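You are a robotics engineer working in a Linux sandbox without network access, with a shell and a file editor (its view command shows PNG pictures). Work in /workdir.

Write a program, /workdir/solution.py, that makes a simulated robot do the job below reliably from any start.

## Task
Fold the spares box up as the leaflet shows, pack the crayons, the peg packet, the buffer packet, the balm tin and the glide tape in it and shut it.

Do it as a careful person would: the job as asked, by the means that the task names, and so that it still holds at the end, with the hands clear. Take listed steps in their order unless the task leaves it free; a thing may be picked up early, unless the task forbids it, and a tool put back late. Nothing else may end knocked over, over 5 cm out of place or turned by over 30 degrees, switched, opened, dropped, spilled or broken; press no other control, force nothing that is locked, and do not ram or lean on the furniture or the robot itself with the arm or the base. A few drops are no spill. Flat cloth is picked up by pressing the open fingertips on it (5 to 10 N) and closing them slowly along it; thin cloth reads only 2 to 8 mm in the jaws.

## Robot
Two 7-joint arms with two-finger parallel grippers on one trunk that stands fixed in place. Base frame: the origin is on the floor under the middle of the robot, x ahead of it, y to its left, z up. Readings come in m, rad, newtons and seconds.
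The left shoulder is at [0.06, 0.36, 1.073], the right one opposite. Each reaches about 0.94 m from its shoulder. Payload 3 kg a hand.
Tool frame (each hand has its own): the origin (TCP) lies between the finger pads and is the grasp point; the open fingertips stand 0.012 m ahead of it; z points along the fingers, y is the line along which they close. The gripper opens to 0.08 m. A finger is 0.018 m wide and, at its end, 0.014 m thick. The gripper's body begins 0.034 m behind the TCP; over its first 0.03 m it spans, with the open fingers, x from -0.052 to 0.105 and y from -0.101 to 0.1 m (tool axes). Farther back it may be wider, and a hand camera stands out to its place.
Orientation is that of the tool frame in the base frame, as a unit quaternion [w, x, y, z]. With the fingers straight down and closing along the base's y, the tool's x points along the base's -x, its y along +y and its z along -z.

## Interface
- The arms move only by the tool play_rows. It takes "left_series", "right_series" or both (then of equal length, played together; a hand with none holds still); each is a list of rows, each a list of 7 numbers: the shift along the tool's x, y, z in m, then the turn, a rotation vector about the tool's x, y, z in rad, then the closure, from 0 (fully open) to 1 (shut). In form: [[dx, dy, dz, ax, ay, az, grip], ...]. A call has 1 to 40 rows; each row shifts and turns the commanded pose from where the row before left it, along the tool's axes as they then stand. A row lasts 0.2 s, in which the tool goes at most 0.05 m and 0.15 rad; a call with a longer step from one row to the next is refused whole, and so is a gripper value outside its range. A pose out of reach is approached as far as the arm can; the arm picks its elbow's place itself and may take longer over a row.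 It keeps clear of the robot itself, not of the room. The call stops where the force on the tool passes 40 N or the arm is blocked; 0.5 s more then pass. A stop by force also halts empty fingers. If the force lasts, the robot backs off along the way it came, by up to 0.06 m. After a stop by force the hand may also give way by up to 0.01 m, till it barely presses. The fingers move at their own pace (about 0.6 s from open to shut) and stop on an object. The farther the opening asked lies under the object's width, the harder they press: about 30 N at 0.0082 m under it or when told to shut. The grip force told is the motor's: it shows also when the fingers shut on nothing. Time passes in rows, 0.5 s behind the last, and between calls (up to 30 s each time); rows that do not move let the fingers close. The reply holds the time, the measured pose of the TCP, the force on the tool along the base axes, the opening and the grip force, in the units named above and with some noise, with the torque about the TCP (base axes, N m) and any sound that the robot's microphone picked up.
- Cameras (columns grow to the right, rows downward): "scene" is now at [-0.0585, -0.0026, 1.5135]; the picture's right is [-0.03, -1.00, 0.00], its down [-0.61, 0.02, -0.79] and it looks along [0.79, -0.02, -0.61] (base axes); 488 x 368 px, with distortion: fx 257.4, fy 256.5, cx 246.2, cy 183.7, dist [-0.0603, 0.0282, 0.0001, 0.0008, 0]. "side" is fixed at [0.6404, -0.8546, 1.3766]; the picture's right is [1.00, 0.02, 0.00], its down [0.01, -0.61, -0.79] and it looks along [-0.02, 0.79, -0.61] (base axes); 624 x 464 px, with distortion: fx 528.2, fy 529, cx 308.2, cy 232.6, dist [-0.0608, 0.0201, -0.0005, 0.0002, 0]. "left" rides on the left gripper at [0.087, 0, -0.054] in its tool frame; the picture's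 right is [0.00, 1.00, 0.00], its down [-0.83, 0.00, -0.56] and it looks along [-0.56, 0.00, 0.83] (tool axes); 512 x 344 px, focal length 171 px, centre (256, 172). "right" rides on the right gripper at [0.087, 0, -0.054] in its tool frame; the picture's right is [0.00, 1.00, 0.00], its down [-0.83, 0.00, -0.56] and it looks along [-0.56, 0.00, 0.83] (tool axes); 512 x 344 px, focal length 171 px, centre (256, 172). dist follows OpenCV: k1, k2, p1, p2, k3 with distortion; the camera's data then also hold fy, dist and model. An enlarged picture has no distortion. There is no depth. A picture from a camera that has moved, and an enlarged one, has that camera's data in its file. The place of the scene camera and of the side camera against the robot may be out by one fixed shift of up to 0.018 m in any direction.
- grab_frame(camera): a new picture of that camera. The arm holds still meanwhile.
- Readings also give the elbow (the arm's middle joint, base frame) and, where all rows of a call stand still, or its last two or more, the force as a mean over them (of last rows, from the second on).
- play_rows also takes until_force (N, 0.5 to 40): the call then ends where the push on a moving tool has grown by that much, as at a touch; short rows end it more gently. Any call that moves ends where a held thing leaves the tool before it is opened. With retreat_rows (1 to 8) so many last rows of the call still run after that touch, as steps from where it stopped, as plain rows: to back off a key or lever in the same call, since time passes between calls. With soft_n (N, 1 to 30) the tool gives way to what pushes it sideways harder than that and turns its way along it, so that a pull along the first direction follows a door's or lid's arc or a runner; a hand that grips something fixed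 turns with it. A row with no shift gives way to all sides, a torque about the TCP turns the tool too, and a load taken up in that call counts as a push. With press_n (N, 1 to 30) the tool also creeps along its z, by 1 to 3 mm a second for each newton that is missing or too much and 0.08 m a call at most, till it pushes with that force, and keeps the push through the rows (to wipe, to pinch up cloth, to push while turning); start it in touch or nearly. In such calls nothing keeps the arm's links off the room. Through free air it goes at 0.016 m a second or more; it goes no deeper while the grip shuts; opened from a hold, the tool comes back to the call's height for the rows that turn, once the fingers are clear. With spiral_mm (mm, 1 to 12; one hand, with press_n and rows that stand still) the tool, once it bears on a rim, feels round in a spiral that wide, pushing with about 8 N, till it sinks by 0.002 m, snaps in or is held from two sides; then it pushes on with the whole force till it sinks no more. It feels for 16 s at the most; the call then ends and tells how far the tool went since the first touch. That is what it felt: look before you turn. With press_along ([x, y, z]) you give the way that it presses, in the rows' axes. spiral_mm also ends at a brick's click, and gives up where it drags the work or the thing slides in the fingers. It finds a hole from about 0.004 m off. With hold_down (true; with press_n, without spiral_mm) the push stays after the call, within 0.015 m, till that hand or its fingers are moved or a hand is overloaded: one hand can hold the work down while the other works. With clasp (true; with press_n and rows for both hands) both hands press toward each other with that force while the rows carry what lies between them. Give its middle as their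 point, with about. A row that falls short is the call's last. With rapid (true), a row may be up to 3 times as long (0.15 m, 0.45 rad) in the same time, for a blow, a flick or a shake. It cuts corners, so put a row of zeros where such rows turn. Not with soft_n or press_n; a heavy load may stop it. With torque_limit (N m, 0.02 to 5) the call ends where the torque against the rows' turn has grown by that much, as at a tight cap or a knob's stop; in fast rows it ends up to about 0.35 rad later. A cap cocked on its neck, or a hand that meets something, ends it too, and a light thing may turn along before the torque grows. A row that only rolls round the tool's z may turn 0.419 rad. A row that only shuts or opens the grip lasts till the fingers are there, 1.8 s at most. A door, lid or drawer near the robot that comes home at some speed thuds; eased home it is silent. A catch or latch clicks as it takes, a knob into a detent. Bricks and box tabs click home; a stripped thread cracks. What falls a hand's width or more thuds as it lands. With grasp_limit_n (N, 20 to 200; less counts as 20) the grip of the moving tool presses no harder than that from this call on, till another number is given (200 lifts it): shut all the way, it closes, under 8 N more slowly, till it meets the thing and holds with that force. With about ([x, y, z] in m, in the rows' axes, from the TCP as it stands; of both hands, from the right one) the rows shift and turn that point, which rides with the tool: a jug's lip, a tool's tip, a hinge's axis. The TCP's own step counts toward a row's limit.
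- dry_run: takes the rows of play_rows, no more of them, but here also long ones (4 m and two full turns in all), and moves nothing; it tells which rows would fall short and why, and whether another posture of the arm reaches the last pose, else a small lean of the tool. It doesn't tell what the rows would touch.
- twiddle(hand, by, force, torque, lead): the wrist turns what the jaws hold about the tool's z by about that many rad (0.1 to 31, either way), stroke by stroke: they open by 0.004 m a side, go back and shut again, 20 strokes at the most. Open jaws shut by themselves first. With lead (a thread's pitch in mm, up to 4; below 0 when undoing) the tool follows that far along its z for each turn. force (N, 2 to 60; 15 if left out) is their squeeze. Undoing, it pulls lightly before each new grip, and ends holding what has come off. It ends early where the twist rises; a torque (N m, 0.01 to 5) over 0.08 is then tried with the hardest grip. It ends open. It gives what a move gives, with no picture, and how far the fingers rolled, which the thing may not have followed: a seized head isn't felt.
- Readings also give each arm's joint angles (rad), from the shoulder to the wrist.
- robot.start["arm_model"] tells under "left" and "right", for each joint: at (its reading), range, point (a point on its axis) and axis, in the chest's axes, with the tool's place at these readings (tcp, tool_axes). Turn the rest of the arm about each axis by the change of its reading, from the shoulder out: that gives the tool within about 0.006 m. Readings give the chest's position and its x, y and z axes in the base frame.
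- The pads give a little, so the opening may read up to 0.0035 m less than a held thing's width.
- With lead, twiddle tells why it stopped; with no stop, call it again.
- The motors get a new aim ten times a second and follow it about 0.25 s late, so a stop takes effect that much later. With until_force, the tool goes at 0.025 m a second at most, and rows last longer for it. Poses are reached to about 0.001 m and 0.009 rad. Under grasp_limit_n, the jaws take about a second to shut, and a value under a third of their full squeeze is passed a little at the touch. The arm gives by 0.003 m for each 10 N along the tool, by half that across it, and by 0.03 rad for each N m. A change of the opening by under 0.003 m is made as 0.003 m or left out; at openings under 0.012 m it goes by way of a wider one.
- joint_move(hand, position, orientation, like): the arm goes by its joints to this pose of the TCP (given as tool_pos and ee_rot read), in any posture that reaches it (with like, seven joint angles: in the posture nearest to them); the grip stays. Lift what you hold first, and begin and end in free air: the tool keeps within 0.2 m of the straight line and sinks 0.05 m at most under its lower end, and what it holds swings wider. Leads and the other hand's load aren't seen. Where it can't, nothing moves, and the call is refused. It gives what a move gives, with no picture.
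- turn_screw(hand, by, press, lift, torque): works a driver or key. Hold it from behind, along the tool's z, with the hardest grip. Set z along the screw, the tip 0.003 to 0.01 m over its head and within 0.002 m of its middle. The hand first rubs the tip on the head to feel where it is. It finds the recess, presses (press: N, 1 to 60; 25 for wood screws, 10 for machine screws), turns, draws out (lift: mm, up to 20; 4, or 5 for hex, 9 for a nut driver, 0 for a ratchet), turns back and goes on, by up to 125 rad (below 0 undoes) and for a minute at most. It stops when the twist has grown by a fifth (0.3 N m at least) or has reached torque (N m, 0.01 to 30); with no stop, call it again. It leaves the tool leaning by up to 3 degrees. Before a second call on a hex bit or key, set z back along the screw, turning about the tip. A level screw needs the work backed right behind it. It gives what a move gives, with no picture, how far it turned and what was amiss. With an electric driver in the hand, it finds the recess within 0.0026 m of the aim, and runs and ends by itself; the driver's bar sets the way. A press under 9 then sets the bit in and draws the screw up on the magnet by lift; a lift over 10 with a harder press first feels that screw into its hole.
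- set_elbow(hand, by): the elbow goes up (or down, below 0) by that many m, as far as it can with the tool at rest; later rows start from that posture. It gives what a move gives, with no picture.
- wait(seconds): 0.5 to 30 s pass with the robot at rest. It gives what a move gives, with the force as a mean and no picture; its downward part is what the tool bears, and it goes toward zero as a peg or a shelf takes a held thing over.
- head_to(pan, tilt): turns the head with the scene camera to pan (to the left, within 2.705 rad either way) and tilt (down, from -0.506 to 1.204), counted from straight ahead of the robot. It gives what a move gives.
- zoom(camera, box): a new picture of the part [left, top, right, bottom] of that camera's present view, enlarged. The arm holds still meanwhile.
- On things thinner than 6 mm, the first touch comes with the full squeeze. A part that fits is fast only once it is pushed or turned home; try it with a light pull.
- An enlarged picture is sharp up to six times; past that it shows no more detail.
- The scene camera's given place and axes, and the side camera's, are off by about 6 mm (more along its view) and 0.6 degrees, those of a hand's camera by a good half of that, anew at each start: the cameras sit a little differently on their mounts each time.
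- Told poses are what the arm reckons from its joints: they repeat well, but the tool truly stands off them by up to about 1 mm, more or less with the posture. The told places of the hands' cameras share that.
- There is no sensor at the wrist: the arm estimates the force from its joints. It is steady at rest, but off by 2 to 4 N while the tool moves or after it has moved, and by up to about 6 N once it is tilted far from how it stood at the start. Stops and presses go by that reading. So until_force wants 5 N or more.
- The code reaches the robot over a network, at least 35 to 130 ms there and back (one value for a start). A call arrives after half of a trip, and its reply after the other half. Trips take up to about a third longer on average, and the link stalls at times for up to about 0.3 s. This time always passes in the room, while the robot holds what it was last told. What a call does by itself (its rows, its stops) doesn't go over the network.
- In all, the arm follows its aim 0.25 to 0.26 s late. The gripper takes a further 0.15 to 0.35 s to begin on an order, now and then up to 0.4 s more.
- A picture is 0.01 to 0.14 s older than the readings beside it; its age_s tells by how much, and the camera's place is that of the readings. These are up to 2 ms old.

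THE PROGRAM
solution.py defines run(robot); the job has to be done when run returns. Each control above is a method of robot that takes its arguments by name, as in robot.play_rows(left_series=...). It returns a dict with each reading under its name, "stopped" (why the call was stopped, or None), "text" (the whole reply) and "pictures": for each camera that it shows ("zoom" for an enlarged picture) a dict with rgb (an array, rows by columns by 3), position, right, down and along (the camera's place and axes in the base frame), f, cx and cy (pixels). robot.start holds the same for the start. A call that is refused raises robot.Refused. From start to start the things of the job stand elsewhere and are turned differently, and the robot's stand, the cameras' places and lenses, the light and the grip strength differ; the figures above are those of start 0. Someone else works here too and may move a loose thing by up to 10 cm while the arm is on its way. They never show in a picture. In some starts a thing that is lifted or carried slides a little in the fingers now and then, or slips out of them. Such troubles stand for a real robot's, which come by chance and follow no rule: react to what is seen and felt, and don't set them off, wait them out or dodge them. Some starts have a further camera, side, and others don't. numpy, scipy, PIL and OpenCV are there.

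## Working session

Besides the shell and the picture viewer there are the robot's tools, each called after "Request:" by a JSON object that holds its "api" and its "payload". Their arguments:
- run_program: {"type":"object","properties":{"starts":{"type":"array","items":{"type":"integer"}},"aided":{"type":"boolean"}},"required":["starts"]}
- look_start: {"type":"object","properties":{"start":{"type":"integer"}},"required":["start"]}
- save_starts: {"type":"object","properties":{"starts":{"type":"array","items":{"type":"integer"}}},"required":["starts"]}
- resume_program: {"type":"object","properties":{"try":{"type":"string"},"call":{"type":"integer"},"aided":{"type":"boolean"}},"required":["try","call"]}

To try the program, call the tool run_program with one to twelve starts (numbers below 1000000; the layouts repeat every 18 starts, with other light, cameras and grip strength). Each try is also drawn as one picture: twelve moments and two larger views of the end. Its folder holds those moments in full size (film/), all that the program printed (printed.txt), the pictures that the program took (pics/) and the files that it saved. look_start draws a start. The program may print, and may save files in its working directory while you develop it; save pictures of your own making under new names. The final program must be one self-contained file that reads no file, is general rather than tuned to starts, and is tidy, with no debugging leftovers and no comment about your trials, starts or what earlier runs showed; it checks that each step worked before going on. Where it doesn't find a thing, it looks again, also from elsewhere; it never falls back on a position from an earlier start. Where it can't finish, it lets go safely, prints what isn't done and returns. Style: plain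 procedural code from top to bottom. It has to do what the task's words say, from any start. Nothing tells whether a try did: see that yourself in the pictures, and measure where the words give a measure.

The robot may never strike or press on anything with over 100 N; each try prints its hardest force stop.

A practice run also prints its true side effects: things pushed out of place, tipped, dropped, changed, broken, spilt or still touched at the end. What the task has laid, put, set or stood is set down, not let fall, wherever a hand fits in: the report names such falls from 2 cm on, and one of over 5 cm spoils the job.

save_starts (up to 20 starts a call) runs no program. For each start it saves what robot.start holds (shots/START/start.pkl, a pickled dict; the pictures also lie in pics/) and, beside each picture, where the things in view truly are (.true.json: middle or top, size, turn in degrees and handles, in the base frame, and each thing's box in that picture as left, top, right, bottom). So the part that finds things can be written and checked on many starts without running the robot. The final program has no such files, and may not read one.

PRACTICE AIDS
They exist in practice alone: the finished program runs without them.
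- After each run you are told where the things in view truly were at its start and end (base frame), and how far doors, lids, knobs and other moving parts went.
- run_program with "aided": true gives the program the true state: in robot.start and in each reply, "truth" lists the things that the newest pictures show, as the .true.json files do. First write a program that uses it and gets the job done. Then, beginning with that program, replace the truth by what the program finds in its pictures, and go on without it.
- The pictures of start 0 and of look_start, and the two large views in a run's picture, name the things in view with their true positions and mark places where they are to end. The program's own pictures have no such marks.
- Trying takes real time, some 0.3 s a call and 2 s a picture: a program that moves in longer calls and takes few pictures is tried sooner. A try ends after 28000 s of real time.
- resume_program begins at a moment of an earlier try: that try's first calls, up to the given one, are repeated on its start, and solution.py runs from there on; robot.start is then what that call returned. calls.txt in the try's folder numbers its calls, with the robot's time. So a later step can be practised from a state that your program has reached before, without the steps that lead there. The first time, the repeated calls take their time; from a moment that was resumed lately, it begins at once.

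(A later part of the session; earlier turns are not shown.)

Request:
{"api": "run_program", "payload": {"starts": [2]}}

```text
start 2: the program ran to its end; ended at 9 s after 10 calls; force stops 0; side effects: none; picture: runs/004_start2/film.png
truly, at the start (base frame, m): spares box middle [0.697, -0.125, 0.741], turned 2.0 degrees; crayons middle [0.639, 0.299, 0.749], turned 6.0 degrees; spares box inside top [0.697, -0.123, 0.743], turned 2.0 degrees; peg packet middle [0.811, 0.279, 0.75], turned -116.0 degrees; buffer packet middle [0.607, -0.393, 0.749], turned -69.0 degrees; balm tin middle [0.718, -0.372, 0.75], turned -72.0 degrees; glide tape middle [0.816, -0.428, 0.749], turned -102.0 degrees; spares box lid flap middle [0.688, 0.197, 0.741], turned to 0.0 degrees (shut 90.0, open 0.0); spares box lid middle [0.691, 0.094, 0.741], turned to 0.0 degrees (shut 90.0, open 0.0); spares box left lid wing middle [0.579, 0.094, 0.741], turned to 0.0 degrees (shut 90.0, open 0.0); spares box right lid wing middle [0.802, 0.101, 0.741], turned to 0.0 degrees (shut 90.0, open 0.0); spares box left front ear middle [0.578, -0.241, 0.741], turned to -0.0 degrees (shut 90.0, open 0.0); spares box back wall middle [0.694, -0.013, 0.741], turned to -0.0 degrees (shut 90.0, open 0.0); spares box left back ear middle [0.572, -0.017, 0.741], turned to 0.0 degrees (shut 90.0, open 0.0); spares box right back ear middle [0.816, -0.01, 0.741], turned to 0.0 degrees (shut 90.0, open 0.0); spares box inner wall middle [0.702, -0.294, 0.741], turned to -0.0 degrees (shut 90.0, open 0.0)
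truly, at the end (base frame, m): spares box middle [0.697, -0.125, 0.741], turned 2.0 degrees; crayons middle [0.639, 0.299, 0.749], turned 6.0 degrees; spares box inside top [0.697, -0.123, 0.743], turned 2.0 degrees; peg packet middle [0.811, 0.279, 0.75], turned -116.0 degrees; buffer packet middle [0.607, -0.393, 0.749], turned -69.0 degrees; balm tin middle [0.718, -0.372, 0.75], turned -72.0 degrees; glide tape middle [0.816, -0.428, 0.749], turned -102.0 degrees; spares box left front ear middle [0.578, -0.241, 0.741], turned to -0.0 degrees (shut 90.0, open 0.0); spares box inner wall middle [0.702, -0.294, 0.741], turned to -0.0 degrees (shut 90.0, open 0.0); spares box wall top middle [0.701, -0.266, 0.741], turned to -0.0 degrees (shut 90.0, open 0.0); spares box front wall middle [0.7, -0.237, 0.741], turned to -0.0 degrees (shut 90.0, open 0.0); spares box left side middle [0.575, -0.128, 0.741], turned to 0.0 degrees (shut 90.0, open 0.0); spares box right front ear middle [0.822, -0.234, 0.741], turned to -0.0 degrees (shut 90.0, open 0.0); spares box lid flap middle [0.688, 0.197, 0.741], turned to 0.0 degrees (shut 90.0, open 0.0); spares box right side middle [0.819, -0.121, 0.741], turned to 0.0 degrees (shut 90.0, open 0.0); spares box left back ear middle [0.572, -0.017, 0.741], turned to 0.0 degrees (shut 90.0, open 0.0)
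truly, parts that move: spares box lid flap turns from 90 (shut) to 0 (open) degrees: 0 at the start, 0 to 0 on the way, 0 at the end; spares box lid turns from 90 (shut) to 0 (open) degrees: 0 at the start, 0 to 0 on the way, 0 at the end; spares box left lid wing turns from 90 (shut) to 0 (open) degrees: 0 at the start, 0 to 0 on the way, 0 at the end; spares box right lid wing turns from 90 (shut) to 0 (open) degrees: 0 at the start, 0 to 0 on the way, 0 at the end; spares box left front ear turns from 90 (shut) to 0 (open) degrees: -0 at the start, -0 to -0 on the way, -0 at the end; spares box back wall turns from 90 (shut) to 0 (open) degrees: -0 at the start, -0 to -0 on the way, -0 at the end; spares box left back ear turns from 90 (shut) to 0 (open) degrees: 0 at the start, 0 to 0 on the way, 0 at the end; spares box right back ear turns from 90 (shut) to 0 (open) degrees: 0 at the start, 0 to 0 on the way, 0 at the end
-0.62491   1.259764] 0.9999999999999999
time_s: 3.6
left_tool_pos: [0.5998, 0.3502, 1.0494]
left_ee_rot: [0.001, 0.0, 1.0, 0.0]
left_ft_force: [-0.6, 0.7, 0.1]
left_wrist_torque: [-0.22, -0.03, 0.04]
left_width: 0.0799
left_gripper_force: 0.2
left_joint angles: [0.035, -0.002, -0.017, 2.129, 0.0, 1.012, 0.017]
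left_elbow: [0.142, 0.3589, 1.389]
right_tool_pos: [0.5998, -0.33, 0.9499]
right_ee_rot: [0.0, 0.0, 0.985, -0.174]
right_ft_force: [-1.8, 2.2, 0.2]
right_wrist_torque: [-0.24, -0.21, 0.11]
right_width: 0.0
right_gripper_force: 30.2
right_joint angles: [0.014, 0.171, 0.129, 2.183, -0.476, 0.897, 0.463]
right_elbow: [0.195, -0.347, 1.3699]
right joints allow a turn about the tool's z of: [1.571, -4.189]
chest position: [0.0001, -0.0001, 1.0731]
chest axes: [[1.0, 0.0001, -0.0001], [-0.0001, 1.0, 0.0], [0.0001, 0.0, 1.0]]
head pan, tilt: [-0.105, 0.77]
time_s: 7.3
left_tool_pos: [0.5998, 0.3501, 1.0494]
left_ee_rot: [0.001, 0.0, 1.0, 0.0]
left_ft_force: [-0.8, 0.6, 0.0]
left_wrist_torque: [-0.27, -0.08, 0.12]
left_width: 0.0799
left_gripper_force: 0.1
left_joint angles: [0.035, -0.002, -0.017, 2.128, 0.0, 1.012, 0.017]
left_elbow: [0.1419, 0.3578, 1.389]
right_tool_pos: [0.5997, -0.3295, 0.9502]
right_ee_rot: [0.122, 0.699, 0.694, -0.124]
right_ft_force: [-1.0, 0.9, -0.4]
right_wrist_torque: [-0.07, -0.44, -0.01]
right_width: 0.0
right_gripper_force: 30.5
right_joint angles: [0.129, 0.173, 0.014, 2.182, -0.454, 0.897, 2.026]
right_elbow: [0.194, -0.3411, 1.37]
right joints allow a turn about the tool's z of: [0.0, -5.76]
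chest position: [0.0, -0.0001, 1.0731]
chest axes: [[1.0, 0.0, 0.0], [0.0, 1.0, 0.0], [0.0, 0.0, 1.0]]
head pan, tilt: [-0.105, 0.77]
time_s: 9.0
left_tool_pos: [0.5997, 0.3501, 1.0494]
left_ee_rot: [0.001, 0.0, 1.0, 0.0]
left_ft_force: [-0.8, 0.8, 0.0]
left_wrist_torque: [-0.29, -0.08, 0.12]
left_width: 0.0799
left_gripper_force: 0.0
left_joint angles: [0.035, -0.002, -0.017, 2.129, 0.0, 1.012, 0.017]
left_elbow: [0.1419, 0.3578, 1.389]
right_tool_pos: [0.6006, -0.3302, 0.95]
right_ee_rot: [0.127, 0.694, 0.698, -0.121]
right_ft_force: [0.0, 1.8, -0.2]
right_wrist_torque: [-0.19, -0.28, -0.04]
right_width: 0.0799
right_gripper_force: 0.0
right_joint angles: [0.127, 0.169, 0.014, 2.189, -0.464, 0.883, 2.019]
right_elbow: [0.193, -0.342, 1.3711]
right joints allow a turn about the tool's z of: [0.0, -5.76]
chest position: [0.0, -0.0001, 1.0731]
chest axes: [[1.0, 0.0, 0.0], [0.0, 1.0, 0.0], [0.0, 0.0, 1.0]]
head pan, tilt: [-0.105, 0.77]
```

```bash
cd /workdir; cat > mont.py <<'E'
import sys,glob
from PIL import Image, ImageDraw
# usage: mont.py cols scale files...
cols=int(sys.argv[1]); sc=float(sys.argv[2]); fs=sys.argv[3:]
ims=[Image.open(f).convert('RGB') for f in fs]
w=max(i.width for i in ims); h=max(i.height for i in ims)
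w,h=int(w*sc),int(h*sc)
im=Image.new('RGB',(w*cols,h*((len(ims)+cols-1)//cols)))
for k,(i,f) in enumerate(zip(ims,fs)):
    i=i.resize((int(i.width*sc),int(i.height*sc)),Image.LANCZOS)
    ImageDraw.Draw(i).text((3,3),f.split('/')[-1][:-4],fill=(255,255,0))
    im.paste(i,((k%cols)*w,(k//cols)*h))
im.save('w/a.png')
E
python3 mont.py 2 1.1 runs/004_start2/pics/*zoom.png
```

```text
(no output)
```

View /workdir/w/a.png

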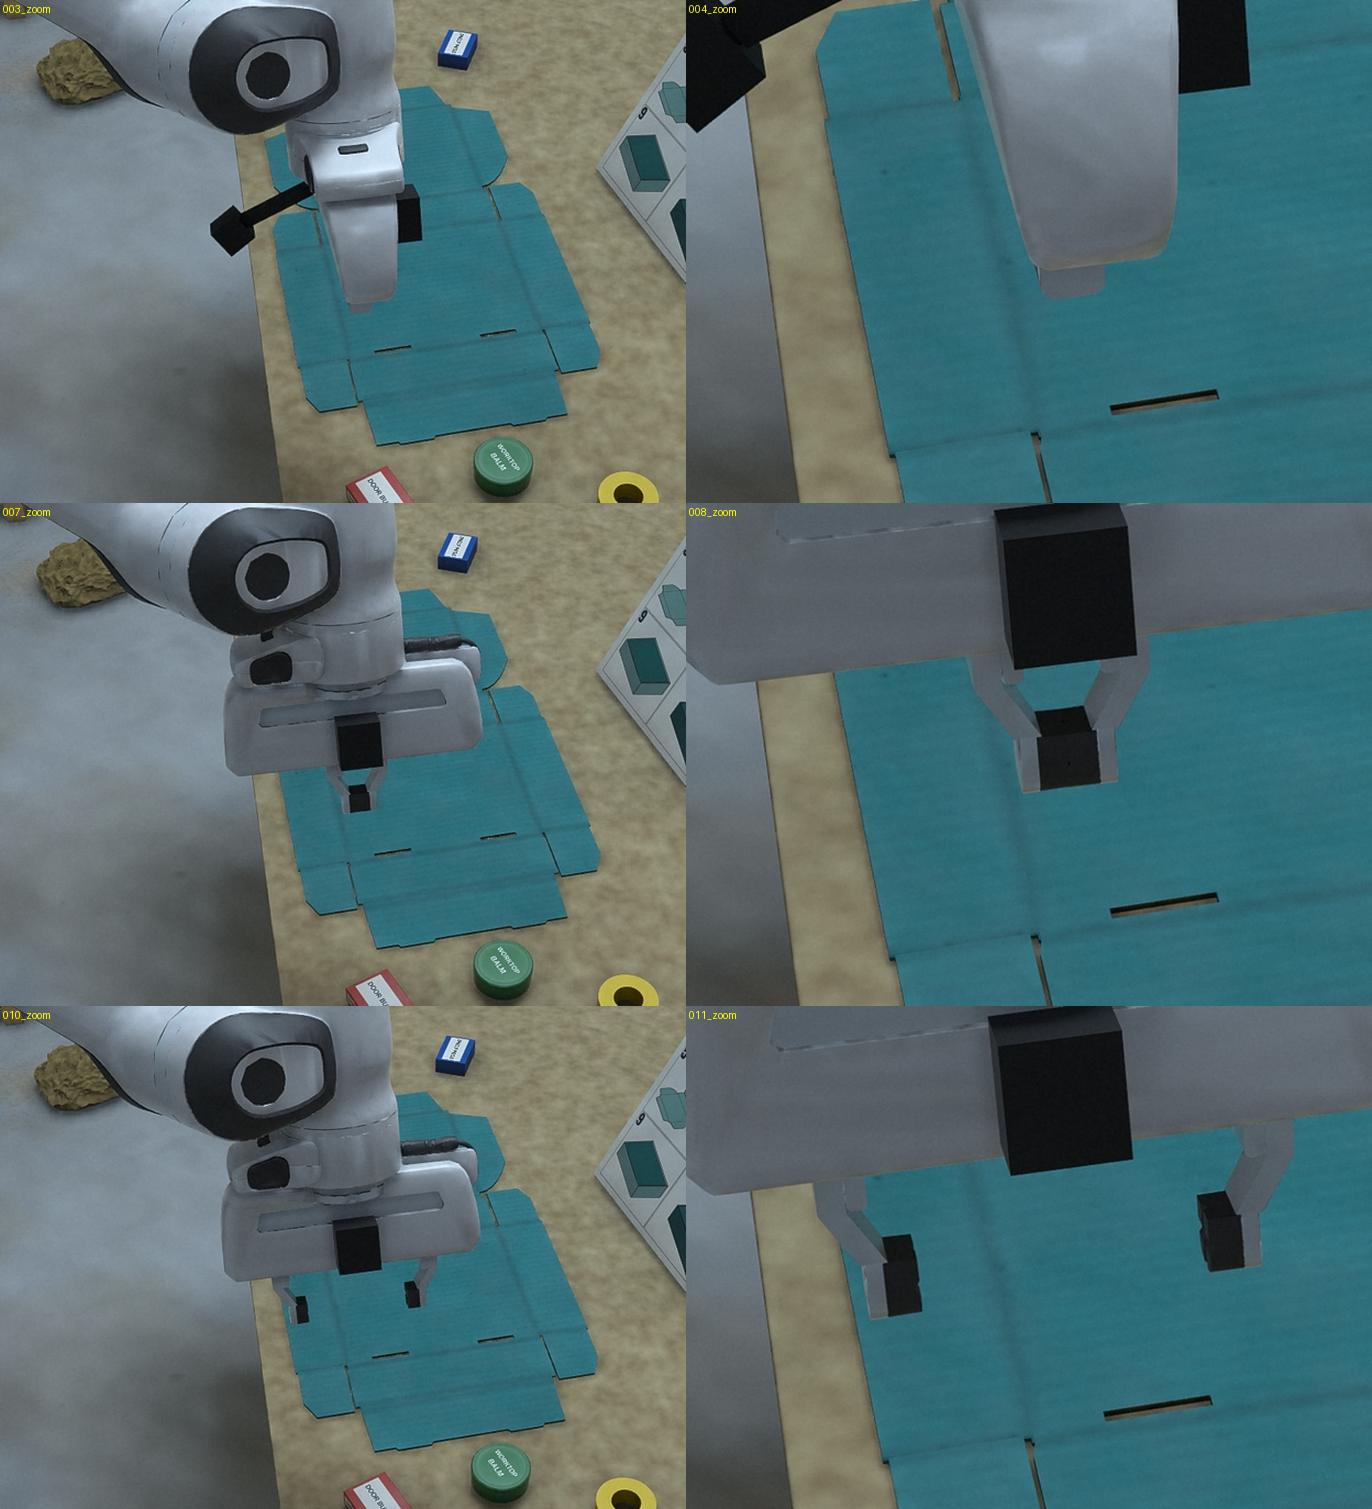

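```bash
cd /workdir; cat > lib1.py <<'E'
import numpy as np
from scipy.spatial.transform import Rotation as Ro
np.set_printoptions(precision=4,suppress=True,linewidth=200)
S={}
LOG=open('log.txt','w')
def log(*a): print(*a,file=LOG,flush=True)
def q2R(q): return Ro.from_quat([q[1],q[2],q[3],q[0]]).as_matrix()
def R2q(R):
    q=Ro.from_matrix(R).as_quat(); return [float(q[3]),float(q[0]),float(q[1]),float(q[2])]
DOWN=np.diag([-1.,1,-1])
def rot(ax,deg):
    v={'x':[1,0,0],'y':[0,1,0],'z':[0,0,1]}[ax] if isinstance(ax,str) else ax
    v=np.array(v,float); return Ro.from_rotvec(v/np.linalg.norm(v)*np.radians(deg)).as_matrix()
def init(robot):
    S['robot']=robot; S['r']=robot.start
    S['g']={h:(1.0 if robot.start[h+'_gripper_force']>5 else float(np.clip(1-robot.start[h+'_width']/0.08,0,1))) for h in('left','right')}
    S['c']={h:pose(h) for h in('left','right')}
    S['n']=0
def pose(h): 
    r=S['r']; return np.array(r[h+'_tool_pos']),q2R(r[h+'_ee_rot'])
def sync(h): S['c'][h]=pose(h)
def rep(h,tag=''):
    r=S['r']; p,R=pose(h); pc,Rc=S['c'][h]
    extra=[l for l in r['text'].split('\n') if not l.startswith(('left_','right_','time_s','chest','head pan','left joints','right joints'))]
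    log(f"#{S['n']} t={r['time_s']}",tag,h,'p',p,'err',np.round((p-pc)*1000,1),np.round(Ro.from_matrix(R@Rc.T).as_rotvec(degrees=True),1),'F',r[h+'_ft_force'],'w',r[h+'_width'],r[h+'_gripper_force'],*extra)
def rows_for(h,wps,v,w,ns=None):
    p0,R0=S['c'][h]; rows=[]; g0=S['g'][h]
    for k,(p,R,g) in enumerate(wps):
        p=p0 if p is None else np.array(p,float); R=R0 if R is None else R; g=g0 if g is None else g
        rv=Ro.from_matrix(R0.T@R).as_rotvec()
        n=int(max(1,np.ceil(np.linalg.norm(p-p0)/v-1e-6),np.ceil(np.linalg.norm(rv)/w-1e-6))) if ns is None else ns[k]
        Rc=R0
        for i in range(n):
            rows.append([*map(float,Rc.T@(p-p0)/n),*map(float,rv/n),float(g0+(g-g0)*(i+1)/n)]); Rc=Rc@Ro.from_rotvec(rv/n).as_matrix()
        p0,R0,g0=p,R,g
    S['c'][h]=(p0,R0); S['g'][h]=g0
    return rows
def path(h,wps,v=0.03,w=0.12,tag='',**kw):
    rows=rows_for(h,wps,v,w)
    for i in range(0,len(rows),40):
        S['r']=S['robot'].play_rows(**{h+'_series':rows[i:i+40]},**kw); S['n']+=1
        if S['r']['stopped']: break
    rep(h,tag)
    if S['r']['stopped'] or 'press_n' in kw or 'until_force' in kw or 'soft_n' in kw or 'out of reach' in S['r']['text']: sync(h)
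    return S['r']
def move(h,p=None,R=None,g=None,**kw): return path(h,[(p,R,g)],**kw)
def wait(s=0.5):
    S['r']=S['robot'].wait(seconds=s); S['n']+=1
def look(cam='side',box=None,show=True):
    r=S['robot'].grab_frame(camera=cam) if box is None else S['robot'].zoom(camera=cam,box=box); S['n']+=1
    if show: angles(r)
    return r
def angles(r=None):
    r=r or S['r']
    T={t['name']:t for t in r.get('truth',[])}
    log('   ANG',{n.replace('spares box ',''):t['now'] for n,t in T.items() if 'now' in t},[T['spares box'][k] for k in('centre','yaw','tilt')] if 'spares box' in T else '')
def boxframe(c,yaw):
    S['B']=rot('z',yaw); S['o']=np.array([c[0],c[1],0.74])
def W(x,y,z): return S['o']+S['B']@np.array([x,y,z])/1000
E
cat lib1.py > solution.py; cat >> solution.py <<'E'
def run(robot):
    init(robot); boxframe([0.697,-0.125],1.75); B=S['B']
    RL=B@rot('x',-25)@rot('z',90)@DOWN
    move('left',W(20,60,100),RL,1)
    move('left',W(20,60,25))
    move('left',press_n=12,hold_down=True,tag='hold')
    path('left',[(None,None,None)]*10,press_n=12,hold_down=True,tag='hold')
    RR=B@DOWN
    move('right',W(-165,-30,100),RR,1)
    move('right',W(-165,-30,20))
    move('right',W(-165,-30,5),until_force=5,v=0.002)
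    wait(); rep('right'); rep('left')
    move('right',tag='zero')
    move('right',W(-165,-30,12.5)); wait(); rep('right')
    move('right',W(-155,-30,12.5),v=0.001); wait(); rep('right'); rep('left')
    look('side',[190,200,400,356])
    for th in (3,6,10,20,30):
        t=np.radians(th)
        move('right',W(-96-9-50*np.cos(t),-30,12.5+52*np.sin(t)),v=0.001); rep('left'); angles()
        look('side',[190,200,400,356])
E
```

```text
(no output)
```

Request:
{"api": "run_program", "payload": {"starts": [2], "aided": true}}

```text
start 2: the program ran to its end; ended at 32 s after 24 calls; force stops 0; side effects: spares box is still touched; picture: runs/005_start2/film.png
truly, at the start (base frame, m): spares box middle [0.697, -0.125, 0.741], turned 2.0 degrees; crayons middle [0.639, 0.299, 0.749], turned 6.0 degrees; spares box inside top [0.697, -0.123, 0.743], turned 2.0 degrees; peg packet middle [0.811, 0.279, 0.75], turned -116.0 degrees; buffer packet middle [0.607, -0.393, 0.749], turned -69.0 degrees; balm tin middle [0.718, -0.372, 0.75], turned -72.0 degrees; glide tape middle [0.816, -0.428, 0.749], turned -102.0 degrees; spares box lid flap middle [0.688, 0.197, 0.741], turned to 0.0 degrees (shut 90.0, open 0.0); spares box lid middle [0.691, 0.094, 0.741], turned to 0.0 degrees (shut 90.0, open 0.0); spares box left lid wing middle [0.579, 0.094, 0.741], turned to 0.0 degrees (shut 90.0, open 0.0); spares box right lid wing middle [0.802, 0.101, 0.741], turned to 0.0 degrees (shut 90.0, open 0.0); spares box left front ear middle [0.578, -0.241, 0.741], turned to -0.0 degrees (shut 90.0, open 0.0); spares box back wall middle [0.694, -0.013, 0.741], turned to -0.0 degrees (shut 90.0, open 0.0); spares box left back ear middle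 [0.572, -0.017, 0.741], turned to 0.0 degrees (shut 90.0, open 0.0); spares box right back ear middle [0.816, -0.01, 0.741], turned to 0.0 degrees (shut 90.0, open 0.0); spares box inner wall middle [0.702, -0.294, 0.741], turned to -0.0 degrees (shut 90.0, open 0.0)
truly, at the end (base frame, m): spares box middle [0.699, -0.127, 0.741], turned 2.0 degrees; crayons middle [0.639, 0.299, 0.749], turned 6.0 degrees; spares box inside top [0.699, -0.126, 0.743], turned 2.0 degrees; peg packet middle [0.811, 0.279, 0.75], turned -116.0 degrees; buffer packet middle [0.607, -0.393, 0.749], turned -69.0 degrees; balm tin middle [0.718, -0.372, 0.75], turned -72.0 degrees; glide tape middle [0.816, -0.428, 0.749], turned -102.0 degrees; spares box left side middle [0.577, -0.131, 0.742], turned to 0.2 degrees (shut 90.0, open 0.0); spares box back wall middle [0.695, -0.015, 0.741], turned to 0.0 degrees (shut 90.0, open 0.0); spares box left front ear middle [0.58, -0.243, 0.742], turned to -0.0 degrees (shut 90.0, open 0.0); spares box right back ear middle [0.817, -0.012, 0.742], turned to 0.0 degrees (shut 90.0, open 0.0); spares box right side middle [0.821, -0.124, 0.742], turned to 0.0 degrees (shut 90.0, open 0.0); spares box left back ear middle [0.574, -0.019, 0.742], turned to 0.0 degrees (shut 90.0, open 0.0); spares box lid middle [0.692, 0.092, 0.741], turned to -0.0 degrees (shut 90.0, open 0.0); spares box front wall middle [0.702, -0.239, 0.742], turned to -0.0 degrees (shut 90.0, open 0.0); spares box right lid wing middle [0.804, 0.098, 0.742], turned to 0.0 degrees (shut 90.0, open 0.0)
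truly, parts that move: spares box lid flap turns from 90 (shut) to 0 (open) degrees: 0 at the start, 0 to 0 on the way, 0 at the end; spares box lid turns from 90 (shut) to 0 (open) degrees: 0 at the start, 0 to 0 on the way, -0 at the end; spares box left lid wing turns from 90 (shut) to 0 (open) degrees: 0 at the start, 0 to 0 on the way, 0 at the end; spares box right lid wing turns from 90 (shut) to 0 (open) degrees: 0 at the start, 0 to 0 on the way, 0 at the end; spares box left front ear turns from 90 (shut) to 0 (open) degrees: -0 at the start, -0 to -0 on the way, -0 at the end; spares box back wall turns from 90 (shut) to 0 (open) degrees: -0 at the start, -0 to -0 on the way, 0 at the end; spares box left back ear turns from 90 (shut) to 0 (open) degrees: 0 at the start, 0 to 0 on the way, 0 at the end; spares box right back ear turns from 90 (shut) to 0 (open) degrees: 0 at the start, 0 to 0 on the way, 0 at the end
```

```bash
cd /workdir; ls runs/005_start2; cut -c1-330 runs/005_start2/log.txt; python3 mont.py 3 0.8 runs/005_start2/pics/*zoom.png
```

```text
calls.txt
film
film.png
log.txt
pics
printed.txt
solution.py
#1 t=3.4  left p [ 0.7152 -0.0644  0.8405] err [0.  0.  0.5] [-0.   0.  -0.1] F [-0.7, 1.4, 0.7] w 0.0 30.3
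#2 t=4.6  left p [ 0.7151 -0.065   0.7655] err [-0.1 -0.6  0.5] [-0.1  0.1 -0.3] F [-1.0, 1.0, 1.2] w 0.0 30.4
#3 t=5.5 hold left p [ 0.7149 -0.0658  0.7611] err [-0.3 -1.4 -3.9] [-0.  -0.  -0.3] F [0.2, 1.1, 1.6] w 0.0 30.3
#4 t=8.1 hold left p [ 0.7161 -0.0687  0.7584] err [ 1.2 -2.9 -2.7] [ 0.  -0.1  0.1] F [-2.7, 5.2, 11.1] w 0.0 30.2
#5 t=10.6  right p [ 0.5331 -0.1601  0.84  ] err [ 0.1 -0.1  0. ] [-0.1 -0.  -0.1] F [0.0, 0.8, 0.8] w 0.0 29.9
#6 t=11.8  right p [ 0.5327 -0.1595  0.7597] err [-0.3  0.5 -0.3] [ 0.   0.  -0.1] F [-2.0, 2.1, 1.2] w 0.0 29.8
#7 t=13.8  right p [ 0.5329 -0.1599  0.7525] err [-0.1  0.1  7.5] [ 0.   0.  -0.1] F [0.8, 0.5, 1.0] w 0.0 29.8 stopped in row 7 (right hand): the force on the tool changed by as much as was asked; the commanded pose now lies on the row's line, as far along as the tool got
#8 t=14.9  right p [ 0.5329 -0.1598  0.7526] err [0.  0.1 0.1] [ 0.  -0.1  0. ] F [0.6, 0.4, 0.9] w 0.0 29.5
#8 t=14.9  left p [ 0.7163 -0.069   0.7585] err [ 0.2 -0.3  0.1] [-0.1 -0.1  0. ] F [-1.8, 4.2, 10.5] w 0.0 30.5
#9 t=15.7 zero right p [ 0.5329 -0.1598  0.7526] err [0.  0.1 0.1] [ 0.  -0.1  0. ] F [0.6, 0.4, 1.1] w 0.0 29.2
#10 t=16.6  right p [ 0.5329 -0.1598  0.7526] err [-0.1  0.2  0.1] [ 0.  -0.1  0. ] F [0.6, 0.4, 1.1] w 0.0 29.8
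#11 t=17.7  right p [ 0.5329 -0.1598  0.7526] err [-0.1  0.2  0.1] [ 0.  -0.1  0. ] F [0.8, 0.5, 1.3] w 0.0 30.5
#12 t=20.3  right p [ 0.5428 -0.1591  0.7524] err [-0.2  0.6 -0.1] [0. 0. 0.] F [-1.3, 0.9, 2.6] w 0.0 29.9
#13 t=21.4  right p [ 0.5428 -0.1591  0.7524] err [-0.2  0.6 -0.1] [0. 0. 0.] F [-1.3, 1.1, 2.5] w 0.0 29.9
#13 t=21.4  left p [ 0.7165 -0.0692  0.7585] err [ 0.4 -0.5  0.1] [0. 0. 0.] F [-2.6, 5.0, 10.7] w 0.0 30.6
   ANG {'left side': 0.0, 'back wall': 0.0, 'left front ear': 0.0, 'right back ear': 0.0, 'right side': 0.0, 'left back ear': 0.0, 'lid': -0.0, 'front wall': -0.0, 'right lid wing': 0.0} [[0.698, -0.127, 0.741], 2.0, 0]
#15 t=22.8  right p [ 0.5427 -0.1594  0.7552] err [-0.4  0.3 -0. ] [ 0.  -0.1  0. ] F [-1.1, 1.2, -0.4] w 0.0 29.5
#15 t=22.8  left p [ 0.7166 -0.0692  0.7583] err [ 0.5 -0.5 -0.1] [0. 0. 0.] F [-2.4, 4.9, 10.7] w 0.0 30.5
   ANG {'left side': 0.2, 'back wall': 0.0, 'left front ear': 0.0, 'right back ear': 0.0, 'right side': 0.0, 'left back ear': 0.0, 'lid': -0.0, 'front wall': 0.0, 'right lid wing': 0.0} [[0.698, -0.127, 0.741], 2.0, 0]
   ANG {'left side': 0.2, 'back wall': 0.0, 'left front ear': 0.0, 'right back ear': 0.0, 'right side': 0.0, 'left back ear': 0.0, 'lid': -0.0, 'front wall': 0.0, 'right lid wing': 0.0} [[0.698, -0.127, 0.741], 2.0, 0]
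#17 t=24.2  right p [ 0.5427 -0.1602  0.7576] err [-0.6 -0.5 -0.3] [ 0.  -0.1  0. ] F [0.4, 2.5, 0.2] w 0.0 30.3
#17 t=24.2  left p [ 0.7167 -0.0693  0.7583] err [ 0.6 -0.6 -0.1] [0. 0. 0.] F [-2.2, 4.9, 10.3] w 0.0 29.9
   ANG {'left side': 0.2, 'back wall': 0.0, 'left front ear': 0.0, 'right back ear': 0.0, 'right side': 0.0, 'left back ear': 0.0, 'lid': -0.0, 'front wall': 0.0, 'right lid wing': 0.0} [[0.698, -0.127, 0.741], 2.0, 0]
   ANG {'left side': 0.2, 'back wall': 0.0, 'left front ear': 0.0, 'right back ear': 0.0, 'right side': 0.0, 'left back ear': 0.0, 'lid': -0.0, 'front wall': 0.0, 'right lid wing': 0.0} [[0.698, -0.127, 0.741], 2.0, 0]
#19 t=25.7  right p [ 0.5436 -0.1601  0.7609] err [-0.1 -0.4 -0.6] [ 0.  -0.1  0. ] F [-0.4, 1.0, -0.4] w 0.0 29.9
#19 t=25.7  left p [ 0.7167 -0.0693  0.7583] err [ 0.6 -0.6 -0.1] [ 0.  -0.2  0. ] F [-2.0, 4.5, 10.2] w 0.0 30.6
   ANG {'left side': 0.2, 'back wall': 0.0, 'left front ear': 0.0, 'right back ear': 0.0, 'right side': 0.0, 'left back ear': 0.0, 'lid': -0.0, 'front wall': 0.0, 'right lid wing': 0.0} [[0.699, -0.127, 0.741], 2.0, 0]
   ANG {'left side': 0.2, 'back wall': 0.0, 'left front ear': 0.0, 'right back ear': 0.0, 'right side': 0.0, 'left back ear': 0.0, 'lid': -0.0, 'front wall': 0.0, 'right lid wing': 0.0} [[0.699, -0.127, 0.741], 2.0, 0]
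#21 t=28.6  right p [ 0.5456 -0.1601  0.7698] err [-0.4 -0.5 -0.5] [ 0.  -0.1 -0.1] F [-1.1, -0.1, -0.4] w 0.0 29.5
#21 t=28.6  left p [ 0.7168 -0.0694  0.7583] err [ 0.7 -0.7 -0.1] [-0.1 -0.1  0. ] F [-1.9, 4.4, 10.4] w 0.0 30.0
   ANG {'left side': 0.2, 'back wall': 0.0, 'left front ear': -0.0, 'right back ear': 0.0, 'right side': 0.0, 'left back ear': 0.0, 'lid': -0.0, 'front wall': 0.0, 'right lid wing': 0.0} [[0.699, -0.127, 0.741], 2.0, 0]
   ANG {'left side': 0.2, 'back wall': 0.0, 'left front ear': -0.0, 'right back ear': 0.0, 'right side': 0.0, 'left back ear': 0.0, 'lid': -0.0, 'front wall': 0.0, 'right lid wing': 0.0} [[0.699, -0.127, 0.741], 2.0, 0]
#23 t=31.3  right p [ 0.5499 -0.1596  0.7782] err [ 0.2 -0.1 -0.3] [ 0.   0.  -0.1] F [-0.8, -0.4, 1.3] w 0.0 30.3
#23 t=31.3  left p [ 0.7168 -0.0695  0.7583] err [ 0.7 -0.8 -0.1] [-0.1 -0.1  0. ] F [-1.6, 4.0, 10.3] w 0.0 30.2
   ANG {'left side': 0.2, 'back wall': 0.0, 'left front ear': -0.0, 'right back ear': 0.0, 'right side': 0.0, 'left back ear': 0.0, 'lid': -0.0, 'front wall': -0.0, 'right lid wing': 0.0} [[0.699, -0.127, 0.741], 2.0, 0]
   ANG {'left side': 0.2, 'back wall': 0.0, 'left front ear': -0.0, 'right back ear': 0.0, 'right side': 0.0, 'left back ear': 0.0, 'lid': -0.0, 'front wall': -0.0, 'right lid wing': 0.0} [[0.699, -0.127, 0.741], 2.0, 0]
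```

View /workdir/w/a.png

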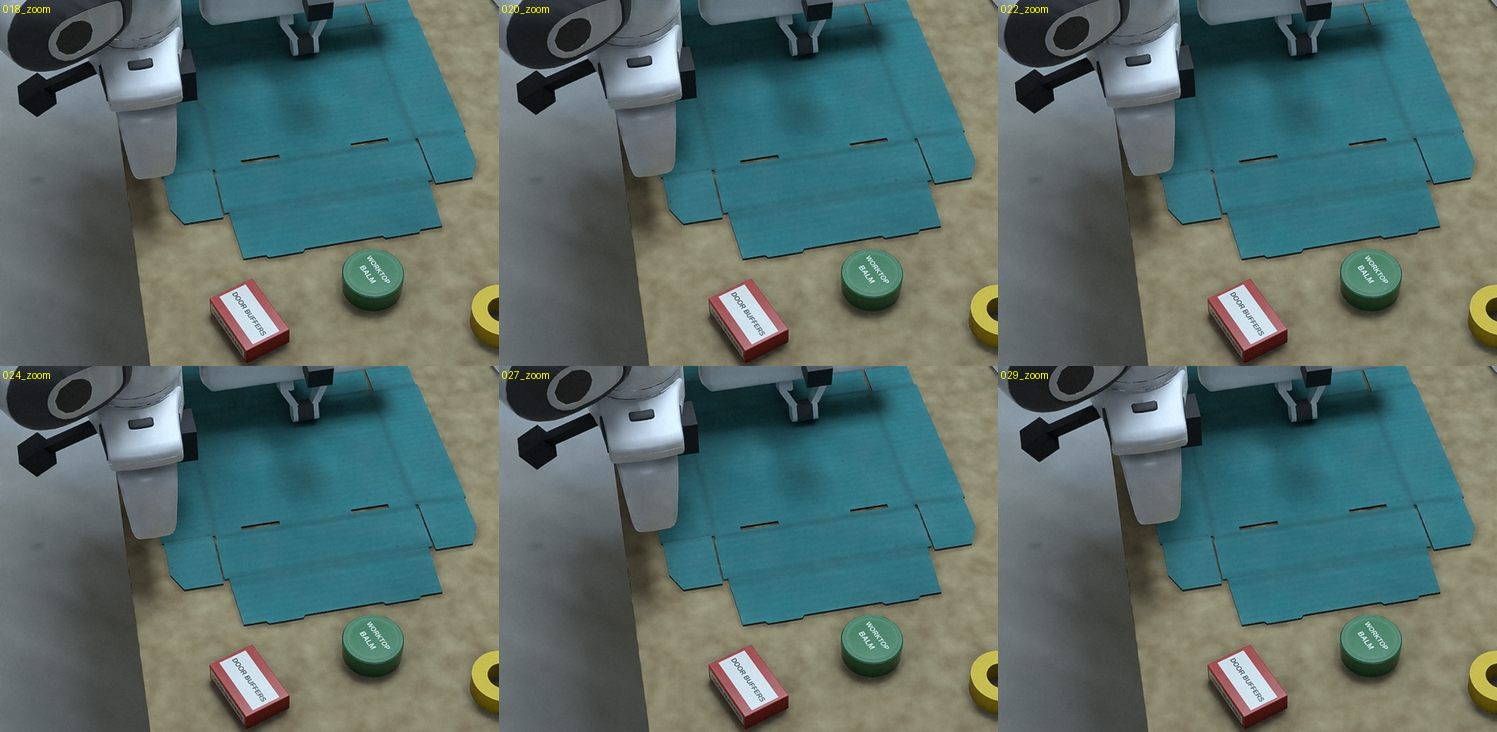

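```bash
cd /workdir; cat lib1.py > solution.py; cat >> solution.py <<'E'
def run(robot):
    init(robot); boxframe([0.697,-0.125],1.75); B=S['B']
    RL=B@rot('x',-25)@rot('z',90)@DOWN
    move('left',W(20,60,100),RL,1)
    move('left',W(20,60,25))
    move('left',W(20,60,15),v=0.002); wait(); rep('left'); move('left'); wait(5); rep('left')
    RR=B@DOWN
    move('right',W(-165,-30,100),RR,1)
    move('right',W(-165,-30,20))
    move('right',W(-165,-30,12.5)); angles()
    for x in (-158,-157,-156,-155,-154):
        move('right',W(x,-30,12.5),v=0.001); rep('left'); angles()
    for th in (2,4,6,10,20,30):
        t=np.radians(th)
        move('right',W(-96-9-49*np.cos(t),-30,12.5+52*np.sin(t)),v=0.001); rep('left'); angles()
    look('side',[190,200,400,356])
E
```

```text
(no output)
```

Request:
{"api": "run_program", "payload": {"starts": [2], "aided": true}}

```text
start 2: the program ran to its end; ended at 34 s after 21 calls; force stops 0; side effects: spares box is still touched; picture: runs/006_start2/film.png
truly, at the start (base frame, m): spares box middle [0.697, -0.125, 0.741], turned 2.0 degrees; crayons middle [0.639, 0.299, 0.749], turned 6.0 degrees; spares box inside top [0.697, -0.123, 0.743], turned 2.0 degrees; peg packet middle [0.811, 0.279, 0.75], turned -116.0 degrees; buffer packet middle [0.607, -0.393, 0.749], turned -69.0 degrees; balm tin middle [0.718, -0.372, 0.75], turned -72.0 degrees; glide tape middle [0.816, -0.428, 0.749], turned -102.0 degrees; spares box lid flap middle [0.688, 0.197, 0.741], turned to 0.0 degrees (shut 90.0, open 0.0); spares box lid middle [0.691, 0.094, 0.741], turned to 0.0 degrees (shut 90.0, open 0.0); spares box left lid wing middle [0.579, 0.094, 0.741], turned to 0.0 degrees (shut 90.0, open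 0.0); spares box right lid wing middle [0.802, 0.101, 0.741], turned to 0.0 degrees (shut 90.0, open 0.0); spares box left front ear middle [0.578, -0.241, 0.741], turned to -0.0 degrees (shut 90.0, open 0.0); spares box back wall middle [0.694, -0.013, 0.741], turned to -0.0 degrees (shut 90.0, open 0.0); spares box left back ear middle [0.572, -0.017, 0.741], turned to 0.0 degrees (shut 90.0, open 0.0); spares box right back ear middle [0.816, -0.01, 0.741], turned to 0.0 degrees (shut 90.0, open 0.0); spares box inner wall middle [0.702, -0.294, 0.741], turned to -0.0 degrees (shut 90.0, open 0.0)
truly, at the end (base frame, m): spares box middle [0.699, -0.125, 0.741], turned 2.0 degrees; crayons middle [0.639, 0.299, 0.749], turned 6.0 degrees; spares box inside top [0.699, -0.123, 0.743], turned 2.0 degrees; peg packet middle [0.811, 0.279, 0.75], turned -116.0 degrees; buffer packet middle [0.607, -0.393, 0.749], turned -69.0 degrees; balm tin middle [0.718, -0.372, 0.75], turned -72.0 degrees; glide tape middle [0.816, -0.428, 0.749], turned -102.0 degrees; spares box left side middle [0.577, -0.129, 0.742], turned to 0.4 degrees (shut 90.0, open 0.0); spares box back wall middle [0.695, -0.013, 0.741], turned to 0.0 degrees (shut 90.0, open 0.0); spares box left front ear middle [0.581, -0.242, 0.742], turned to 0.0 degrees (shut 90.0, open 0.0); spares box right back ear middle [0.817, -0.009, 0.742], turned to 0.0 degrees (shut 90.0, open 0.0); spares box right side middle [0.821, -0.121, 0.742], turned to 0.0 degrees (shut 90.0, open 0.0); spares box left back ear middle [0.573, -0.017, 0.742], turned to 0.0 degrees (shut 90.0, open 0.0); spares box lid middle [0.691, 0.094, 0.741], turned to -0.0 degrees (shut 90.0, open 0.0); spares box front wall middle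 [0.703, -0.237, 0.742], turned to 0.0 degrees (shut 90.0, open 0.0); spares box right lid wing middle [0.803, 0.101, 0.742], turned to 0.0 degrees (shut 90.0, open 0.0)
truly, parts that move: spares box lid flap turns from 90 (shut) to 0 (open) degrees: 0 at the start, 0 to 0 on the way, 0 at the end; spares box lid turns from 90 (shut) to 0 (open) degrees: 0 at the start, 0 to 0 on the way, -0 at the end; spares box left lid wing turns from 90 (shut) to 0 (open) degrees: 0 at the start, 0 to 0 on the way, 0 at the end; spares box right lid wing turns from 90 (shut) to 0 (open) degrees: 0 at the start, 0 to 0 on the way, 0 at the end; spares box left front ear turns from 90 (shut) to 0 (open) degrees: -0 at the start, -0 to -0 on the way, 0 at the end; spares box back wall turns from 90 (shut) to 0 (open) degrees: -0 at the start, -0 to -0 on the way, 0 at the end; spares box left back ear turns from 90 (shut) to 0 (open) degrees: 0 at the start, 0 to 0 on the way, 0 at the end; spares box right back ear turns from 90 (shut) to 0 (open) degrees: 0 at the start, 0 to 0 on the way, 0 at the end
```

```bash
cd /workdir; cat > L <<'E'
#!/bin/bash
# print log of the latest run
d=$(ls -d runs/* | sort -t/ -k2 -n | tail -1); echo $d
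sed -e "s/'//g" -e 's/left /l /g; s/right /r /g' -e 's/  */ /g' $d/log.txt | cut -c1-${1:-260}
E
chmod +x L; ./L
```

```text
runs/006_start2
#1 t=3.5 l p [ 0.715 -0.0648 0.8402] err [-0.2 -0.4 0.2] [ 0.3 -0. -0. ] F [-0.4, 1.3, 0.7] w 0.0 30.3
#2 t=4.8 l p [ 0.715 -0.0642 0.7652] err [-0.2 0.2 0.2] [ 0.2 0. -0.2] F [-1.7, 0.3, 0.8] w 0.0 30.4
#3 t=6.4 l p [ 0.7153 -0.0646 0.7583] err [ 0.1 -0.2 3.3] [ 0.1 -0.1 -0.2] F [-1.8, 1.9, 5.8] w 0.0 30.4
#4 t=7.6 l p [ 0.7153 -0.0647 0.7583] err [ 0.1 -0.3 3.3] [ 0.1 -0.1 -0.2] F [-1.7, 1.8, 5.7] w 0.0 30.4
#5 t=8.4 l p [ 0.7154 -0.0647 0.7583] err [ 0.2 -0.3 3.3] [ 0.1 -0.1 -0.2] F [-1.9, 2.0, 5.7] w 0.0 30.3
#6 t=14.0 l p [ 0.7154 -0.0647 0.7583] err [ 0.2 -0.3 3.3] [ 0.1 -0.2 -0.1] F [-1.2, 2.2, 7.1] w 0.0 30.0
#7 t=16.4 r p [ 0.5333 -0.1595 0.8395] err [ 0.3 0.5 -0.5] [-0.3 -0. 0.2] F [-1.5, 1.1, 0.9] w 0.0 30.0
#8 t=17.7 r p [ 0.5334 -0.1595 0.76 ] err [0.4 0.5 0. ] [-0.2 -0.1 0.1] F [0.3, 0.5, 2.4] w 0.0 29.8
#9 t=18.5 r p [ 0.5331 -0.16 0.7523] err [ 0.1 0. -0.2] [-0.1 -0.1 0.1] F [1.4, 0.7, 2.9] w 0.0 30.3
 ANG {l side: 0.0, back wall: 0.0, l front ear: 0.0, r back ear: 0.0, r side: 0.0, l back ear: 0.0, lid: -0.0, front wall: 0.0, r lid wing: 0.0} [[0.697, -0.125, 0.741], 2.0, 0]
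#10 t=20.6 r p [ 0.5394 -0.1598 0.7527] err [-0.6 0. 0.2] [-0.2 -0.1 0.1] F [-2.0, 2.4, 1.3] w 0.0 29.7
#10 t=20.6 l p [ 0.7153 -0.0646 0.7583] err [ 0.1 -0.2 3.3] [ 0.1 -0.2 -0.1] F [-1.1, 2.1, 7.1] w 0.0 29.8
 ANG {l side: 0.0, back wall: 0.0, l front ear: 0.0, r back ear: 0.0, r side: 0.0, l back ear: 0.0, lid: -0.0, front wall: 0.0, r lid wing: 0.0} [[0.697, -0.125, 0.741], 2.0, 0]
#11 t=21.4 r p [ 0.5408 -0.1597 0.7525] err [-0.2 0.1 0. ] [-0.1 -0.1 0.2] F [-3.3, 1.3, 2.8] w 0.0 30.1
#11 t=21.4 l p [ 0.7153 -0.0646 0.7583] err [ 0.1 -0.2 3.3] [ 0.1 -0.2 -0.1] F [-1.1, 2.1, 7.0] w 0.0 29.8
 ANG {l side: 0.0, back wall: 0.0, l front ear: 0.0, r back ear: 0.0, r side: 0.0, l back ear: 0.0, lid: -0.0, front wall: 0.0, r lid wing: 0.0} [[0.697, -0.125, 0.741], 2.0, 0]
#12 t=22.2 r p [ 0.5418 -0.1599 0.7522] err [-0.2 -0.1 -0.3] [-0.2 -0.1 0.1] F [-1.9, 2.0, 1.2] w 0.0 29.3
#12 t=22.2 l p [ 0.7153 -0.0646 0.7583] err [ 0.1 -0.2 3.3] [ 0.1 -0.2 -0.1] F [-1.3, 2.2, 7.4] w 0.0 30.1
 ANG {l side: 0.0, back wall: 0.0, l front ear: 0.0, r back ear: 0.0, r side: 0.0, l back ear: 0.0, lid: -0.0, front wall: 0.0, r lid wing: 0.0} [[0.697, -0.125, 0.741], 2.0, 0]
#13 t=23.1 r p [ 0.5421 -0.1599 0.7523] err [-0.9 -0.2 -0.2] [-0.2 -0. 0.2] F [-4.0, 2.0, 1.6] w 0.0 29.4
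#13 t=23.1 l p [ 0.7154 -0.0647 0.7583] err [ 0.2 -0.3 3.3] [ 0.1 -0.2 -0.1] F [-1.1, 2.2, 7.0] w 0.0 30.3
 ANG {l side: -0.0, back wall: 0.0, l front ear: 0.0, r back ear: 0.0, r side: 0.0, l back ear: 0.0, lid: -0.0, front wall: 0.0, r lid wing: 0.0} [[0.697, -0.125, 0.741], 2.0, 0]
#14 t=23.9 r p [ 0.5433 -0.1597 0.7523] err [-0.7 -0. -0.2] [-0.2 -0. 0.1] F [-5.3, 1.2, 1.6] w 0.0 29.9
#14 t=23.9 l p [ 0.7165 -0.0644 0.7586] err [1.3 0. 3.6] [ 0.1 -0.2 -0.1] F [-0.4, 2.2, 7.1] w 0.0 30.6
 ANG {l side: 0.0, back wall: 0.0, l front ear: 0.0, r back ear: 0.0, r side: 0.0, l back ear: 0.0, lid: -0.0, front wall: 0.0, r lid wing: 0.0} [[0.698, -0.125, 0.741], 2.0, 0]
#15 t=24.9 r p [ 0.5437 -0.1598 0.7538] err [-0.3 -0.1 -0.5] [-0.2 -0. 0.2] F [-4.2, 2.4, 0.6] w 0.0 29.3
#15 t=24.9 l p [ 0.7167 -0.0644 0.7585] err [1.5 0. 3.5] [ 0.1 -0.2 -0.1] F [0.3, 1.8, 6.5] w 0.0 30.4
 ANG {l side: 0.2, back wall: 0.0, l front ear: 0.0, r back ear: 0.0, r side: 0.0, l back ear: 0.0, lid: -0.0, front wall: 0.0, r lid wing: 0.0} [[0.699, -0.125, 0.741], 2.0, 0]
#16 t=26.0 r p [ 0.5437 -0.1599 0.7555] err [-0.4 -0.2 -0.6] [-0.2 -0.1 0.1] F [-0.9, 1.7, 0.0] w 0.0 29.7
#16 t=26.0 l p [ 0.7167 -0.0644 0.7585] err [1.5 0. 3.5] [ 0.1 -0.2 -0.1] F [0.2, 1.7, 6.7] w 0.0 30.5
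 ANG {l side: 0.4, back wall: 0.0, l front ear: 0.0, r back ear: 0.0, r side: 0.0, l back ear: 0.0, lid: -0.0, front wall: 0.0, r lid wing: 0.0} [[0.699, -0.125, 0.741], 2.0, 0]
#17 t=27.1 r p [ 0.5439 -0.1597 0.7575] err [-0.4 -0. -0.4] [-0.2 -0.1 0.1] F [-0.3, 0.9, 0.3] w 0.0 29.6
#17 t=27.1 l p [ 0.7167 -0.0644 0.7585] err [1.5 0. 3.5] [ 0.1 -0.2 -0.1] F [0.1, 2.0, 6.7] w 0.0 30.6
 ANG {l side: 0.4, back wall: 0.0, l front ear: 0.0, r back ear: 0.0, r side: 0.0, l back ear: 0.0, lid: -0.0, front wall: 0.0, r lid wing: 0.0} [[0.699, -0.125, 0.741], 2.0, 0]
#18 t=28.5 r p [ 0.5441 -0.1596 0.7611] err [-0.6 0.1 -0.4] [-0.2 -0.1 0.1] F [-0.7, 0.2, -0.2] w 0.0 30.4
#18 t=28.5 l p [ 0.7167 -0.0644 0.7585] err [1.5 0. 3.5] [ 0.1 -0.2 -0.1] F [0.6, 1.5, 6.5] w 0.0 30.6
 ANG {l side: 0.4, back wall: 0.0, l front ear: 0.0, r back ear: 0.0, r side: 0.0, l back ear: 0.0, lid: -0.0, front wall: 0.0, r lid wing: 0.0} [[0.699, -0.125, 0.741], 2.0, 0]
#19 t=31.2 r p [ 0.547 -0.1597 0.7702] err [ 0.1 -0.1 -0.1] [-0.2 -0.1 0.1] F [-2.5, -0.3, 1.7] w 0.0 30.0
#19 t=31.2 l p [ 0.7167 -0.0644 0.7585] err [1.5 0. 3.5] [ 0.1 -0.2 -0.1] F [-0.1, 1.8, 7.0] w 0.0 30.4
 ANG {l side: 0.4, back wall: 0.0, l front ear: 0.0, r back ear: 0.0, r side: 0.0, l back ear: 0.0, lid: -0.0, front wall: 0.0, r lid wing: 0.0} [[0.699, -0.125, 0.741], 2.0, 0]
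#20 t=33.6 r p [ 0.55 -0.1592 0.7779] err [-0.5 0.3 -0.6] [-0.2 -0.1 0.1] F [-1.3, 0.4, 0.5] w 0.0 29.5
#20 t=33.6 l p [ 0.7166 -0.0644 0.7585] err [1.4 0. 3.5] [ 0.1 -0.2 -0.1] F [0.0, 1.7, 6.6] w 0.0 31.4
 ANG {l side: 0.4, back wall: 0.0, l front ear: 0.0, r back ear: 0.0, r side: 0.0, l back ear: 0.0, lid: -0.0, front wall: 0.0, r lid wing: 0.0} [[0.699, -0.125, 0.741], 2.0, 0]
 ANG {l side: 0.4, back wall: 0.0, l front ear: 0.0, r back ear: 0.0, r side: 0.0, l back ear: 0.0, lid: -0.0, front wall: 0.0, r lid wing: 0.0} [[0.699, -0.125, 0.741], 2.0, 0]
```

```bash
cd /workdir; cat >> lib1.py <<'E'
def ang(*names):
    T={t['name'].replace('spares box ',''):t for t in S['r'].get('truth',[])}
    b=T.get('spares box')
    log('   ',{n:T[n]['now'] if n in T else None for n in names},[b[k] for k in('centre','yaw','tilt')] if b else '')
def tip(P,R,off=(0,0,12)): return P-R@np.array(off)/1000
E
cat lib1.py > solution.py; cat >> solution.py <<'E'
def run(robot):
    init(robot); boxframe([0.697,-0.125],1.75); B=S['B']
    RL=B@rot('x',-25)@rot('z',90)@DOWN
    move('left',W(0,50,100),RL,1)
    move('left',W(0,50,25))
    move('left',W(0,50,14),v=0.002)
    move('left',W(-65,50,14),v=0.01); ang('left side')
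    look('side',[150,200,400,386])
    b=[t for t in S['r']['truth'] if t['name']=='spares box'][0]
    boxframe(b['centre'],b['yaw']); B=S['B']
    RR=B@rot('y',-55)@rot('z',180)@DOWN
    RR=B@rot('y',-55)@DOWN
    move('right',tip(W(-175,-30,80),RR),RR,1)
    move('right',tip(W(-175,-30,-25),RR),RR,1)
    def P(th,r=35):
        t=np.radians(th); return W(-96-r*np.cos(t)-1.5*np.sin(t),-30,1.5+r*np.sin(t)-1.5*np.cos(t))
    def Q(th,r=35): return tip(P(th,r),RR,(-9,0,12))
    move('right',Q(-25))
    look('side',[150,200,400,386])
    for th in (10,20,40,60,90,110,130):
        path('right',[(Q(a),None,None) for a in np.linspace(max(-10,th-50),th,6)],v=0.004); ang('left side','left front ear','left back ear')
        if th==60: look('side',[150,200,400,386])
        wait(); rep('right')
        path('right',[(Q(a),None,None) for a in np.linspace(th,max(-10,th-50),6)],v=0.004); ang('left side','left front ear','left back ear')
    wait(20); ang('left side')
    look('side',[150,200,400,386])
E
```

```text
(no output)
```

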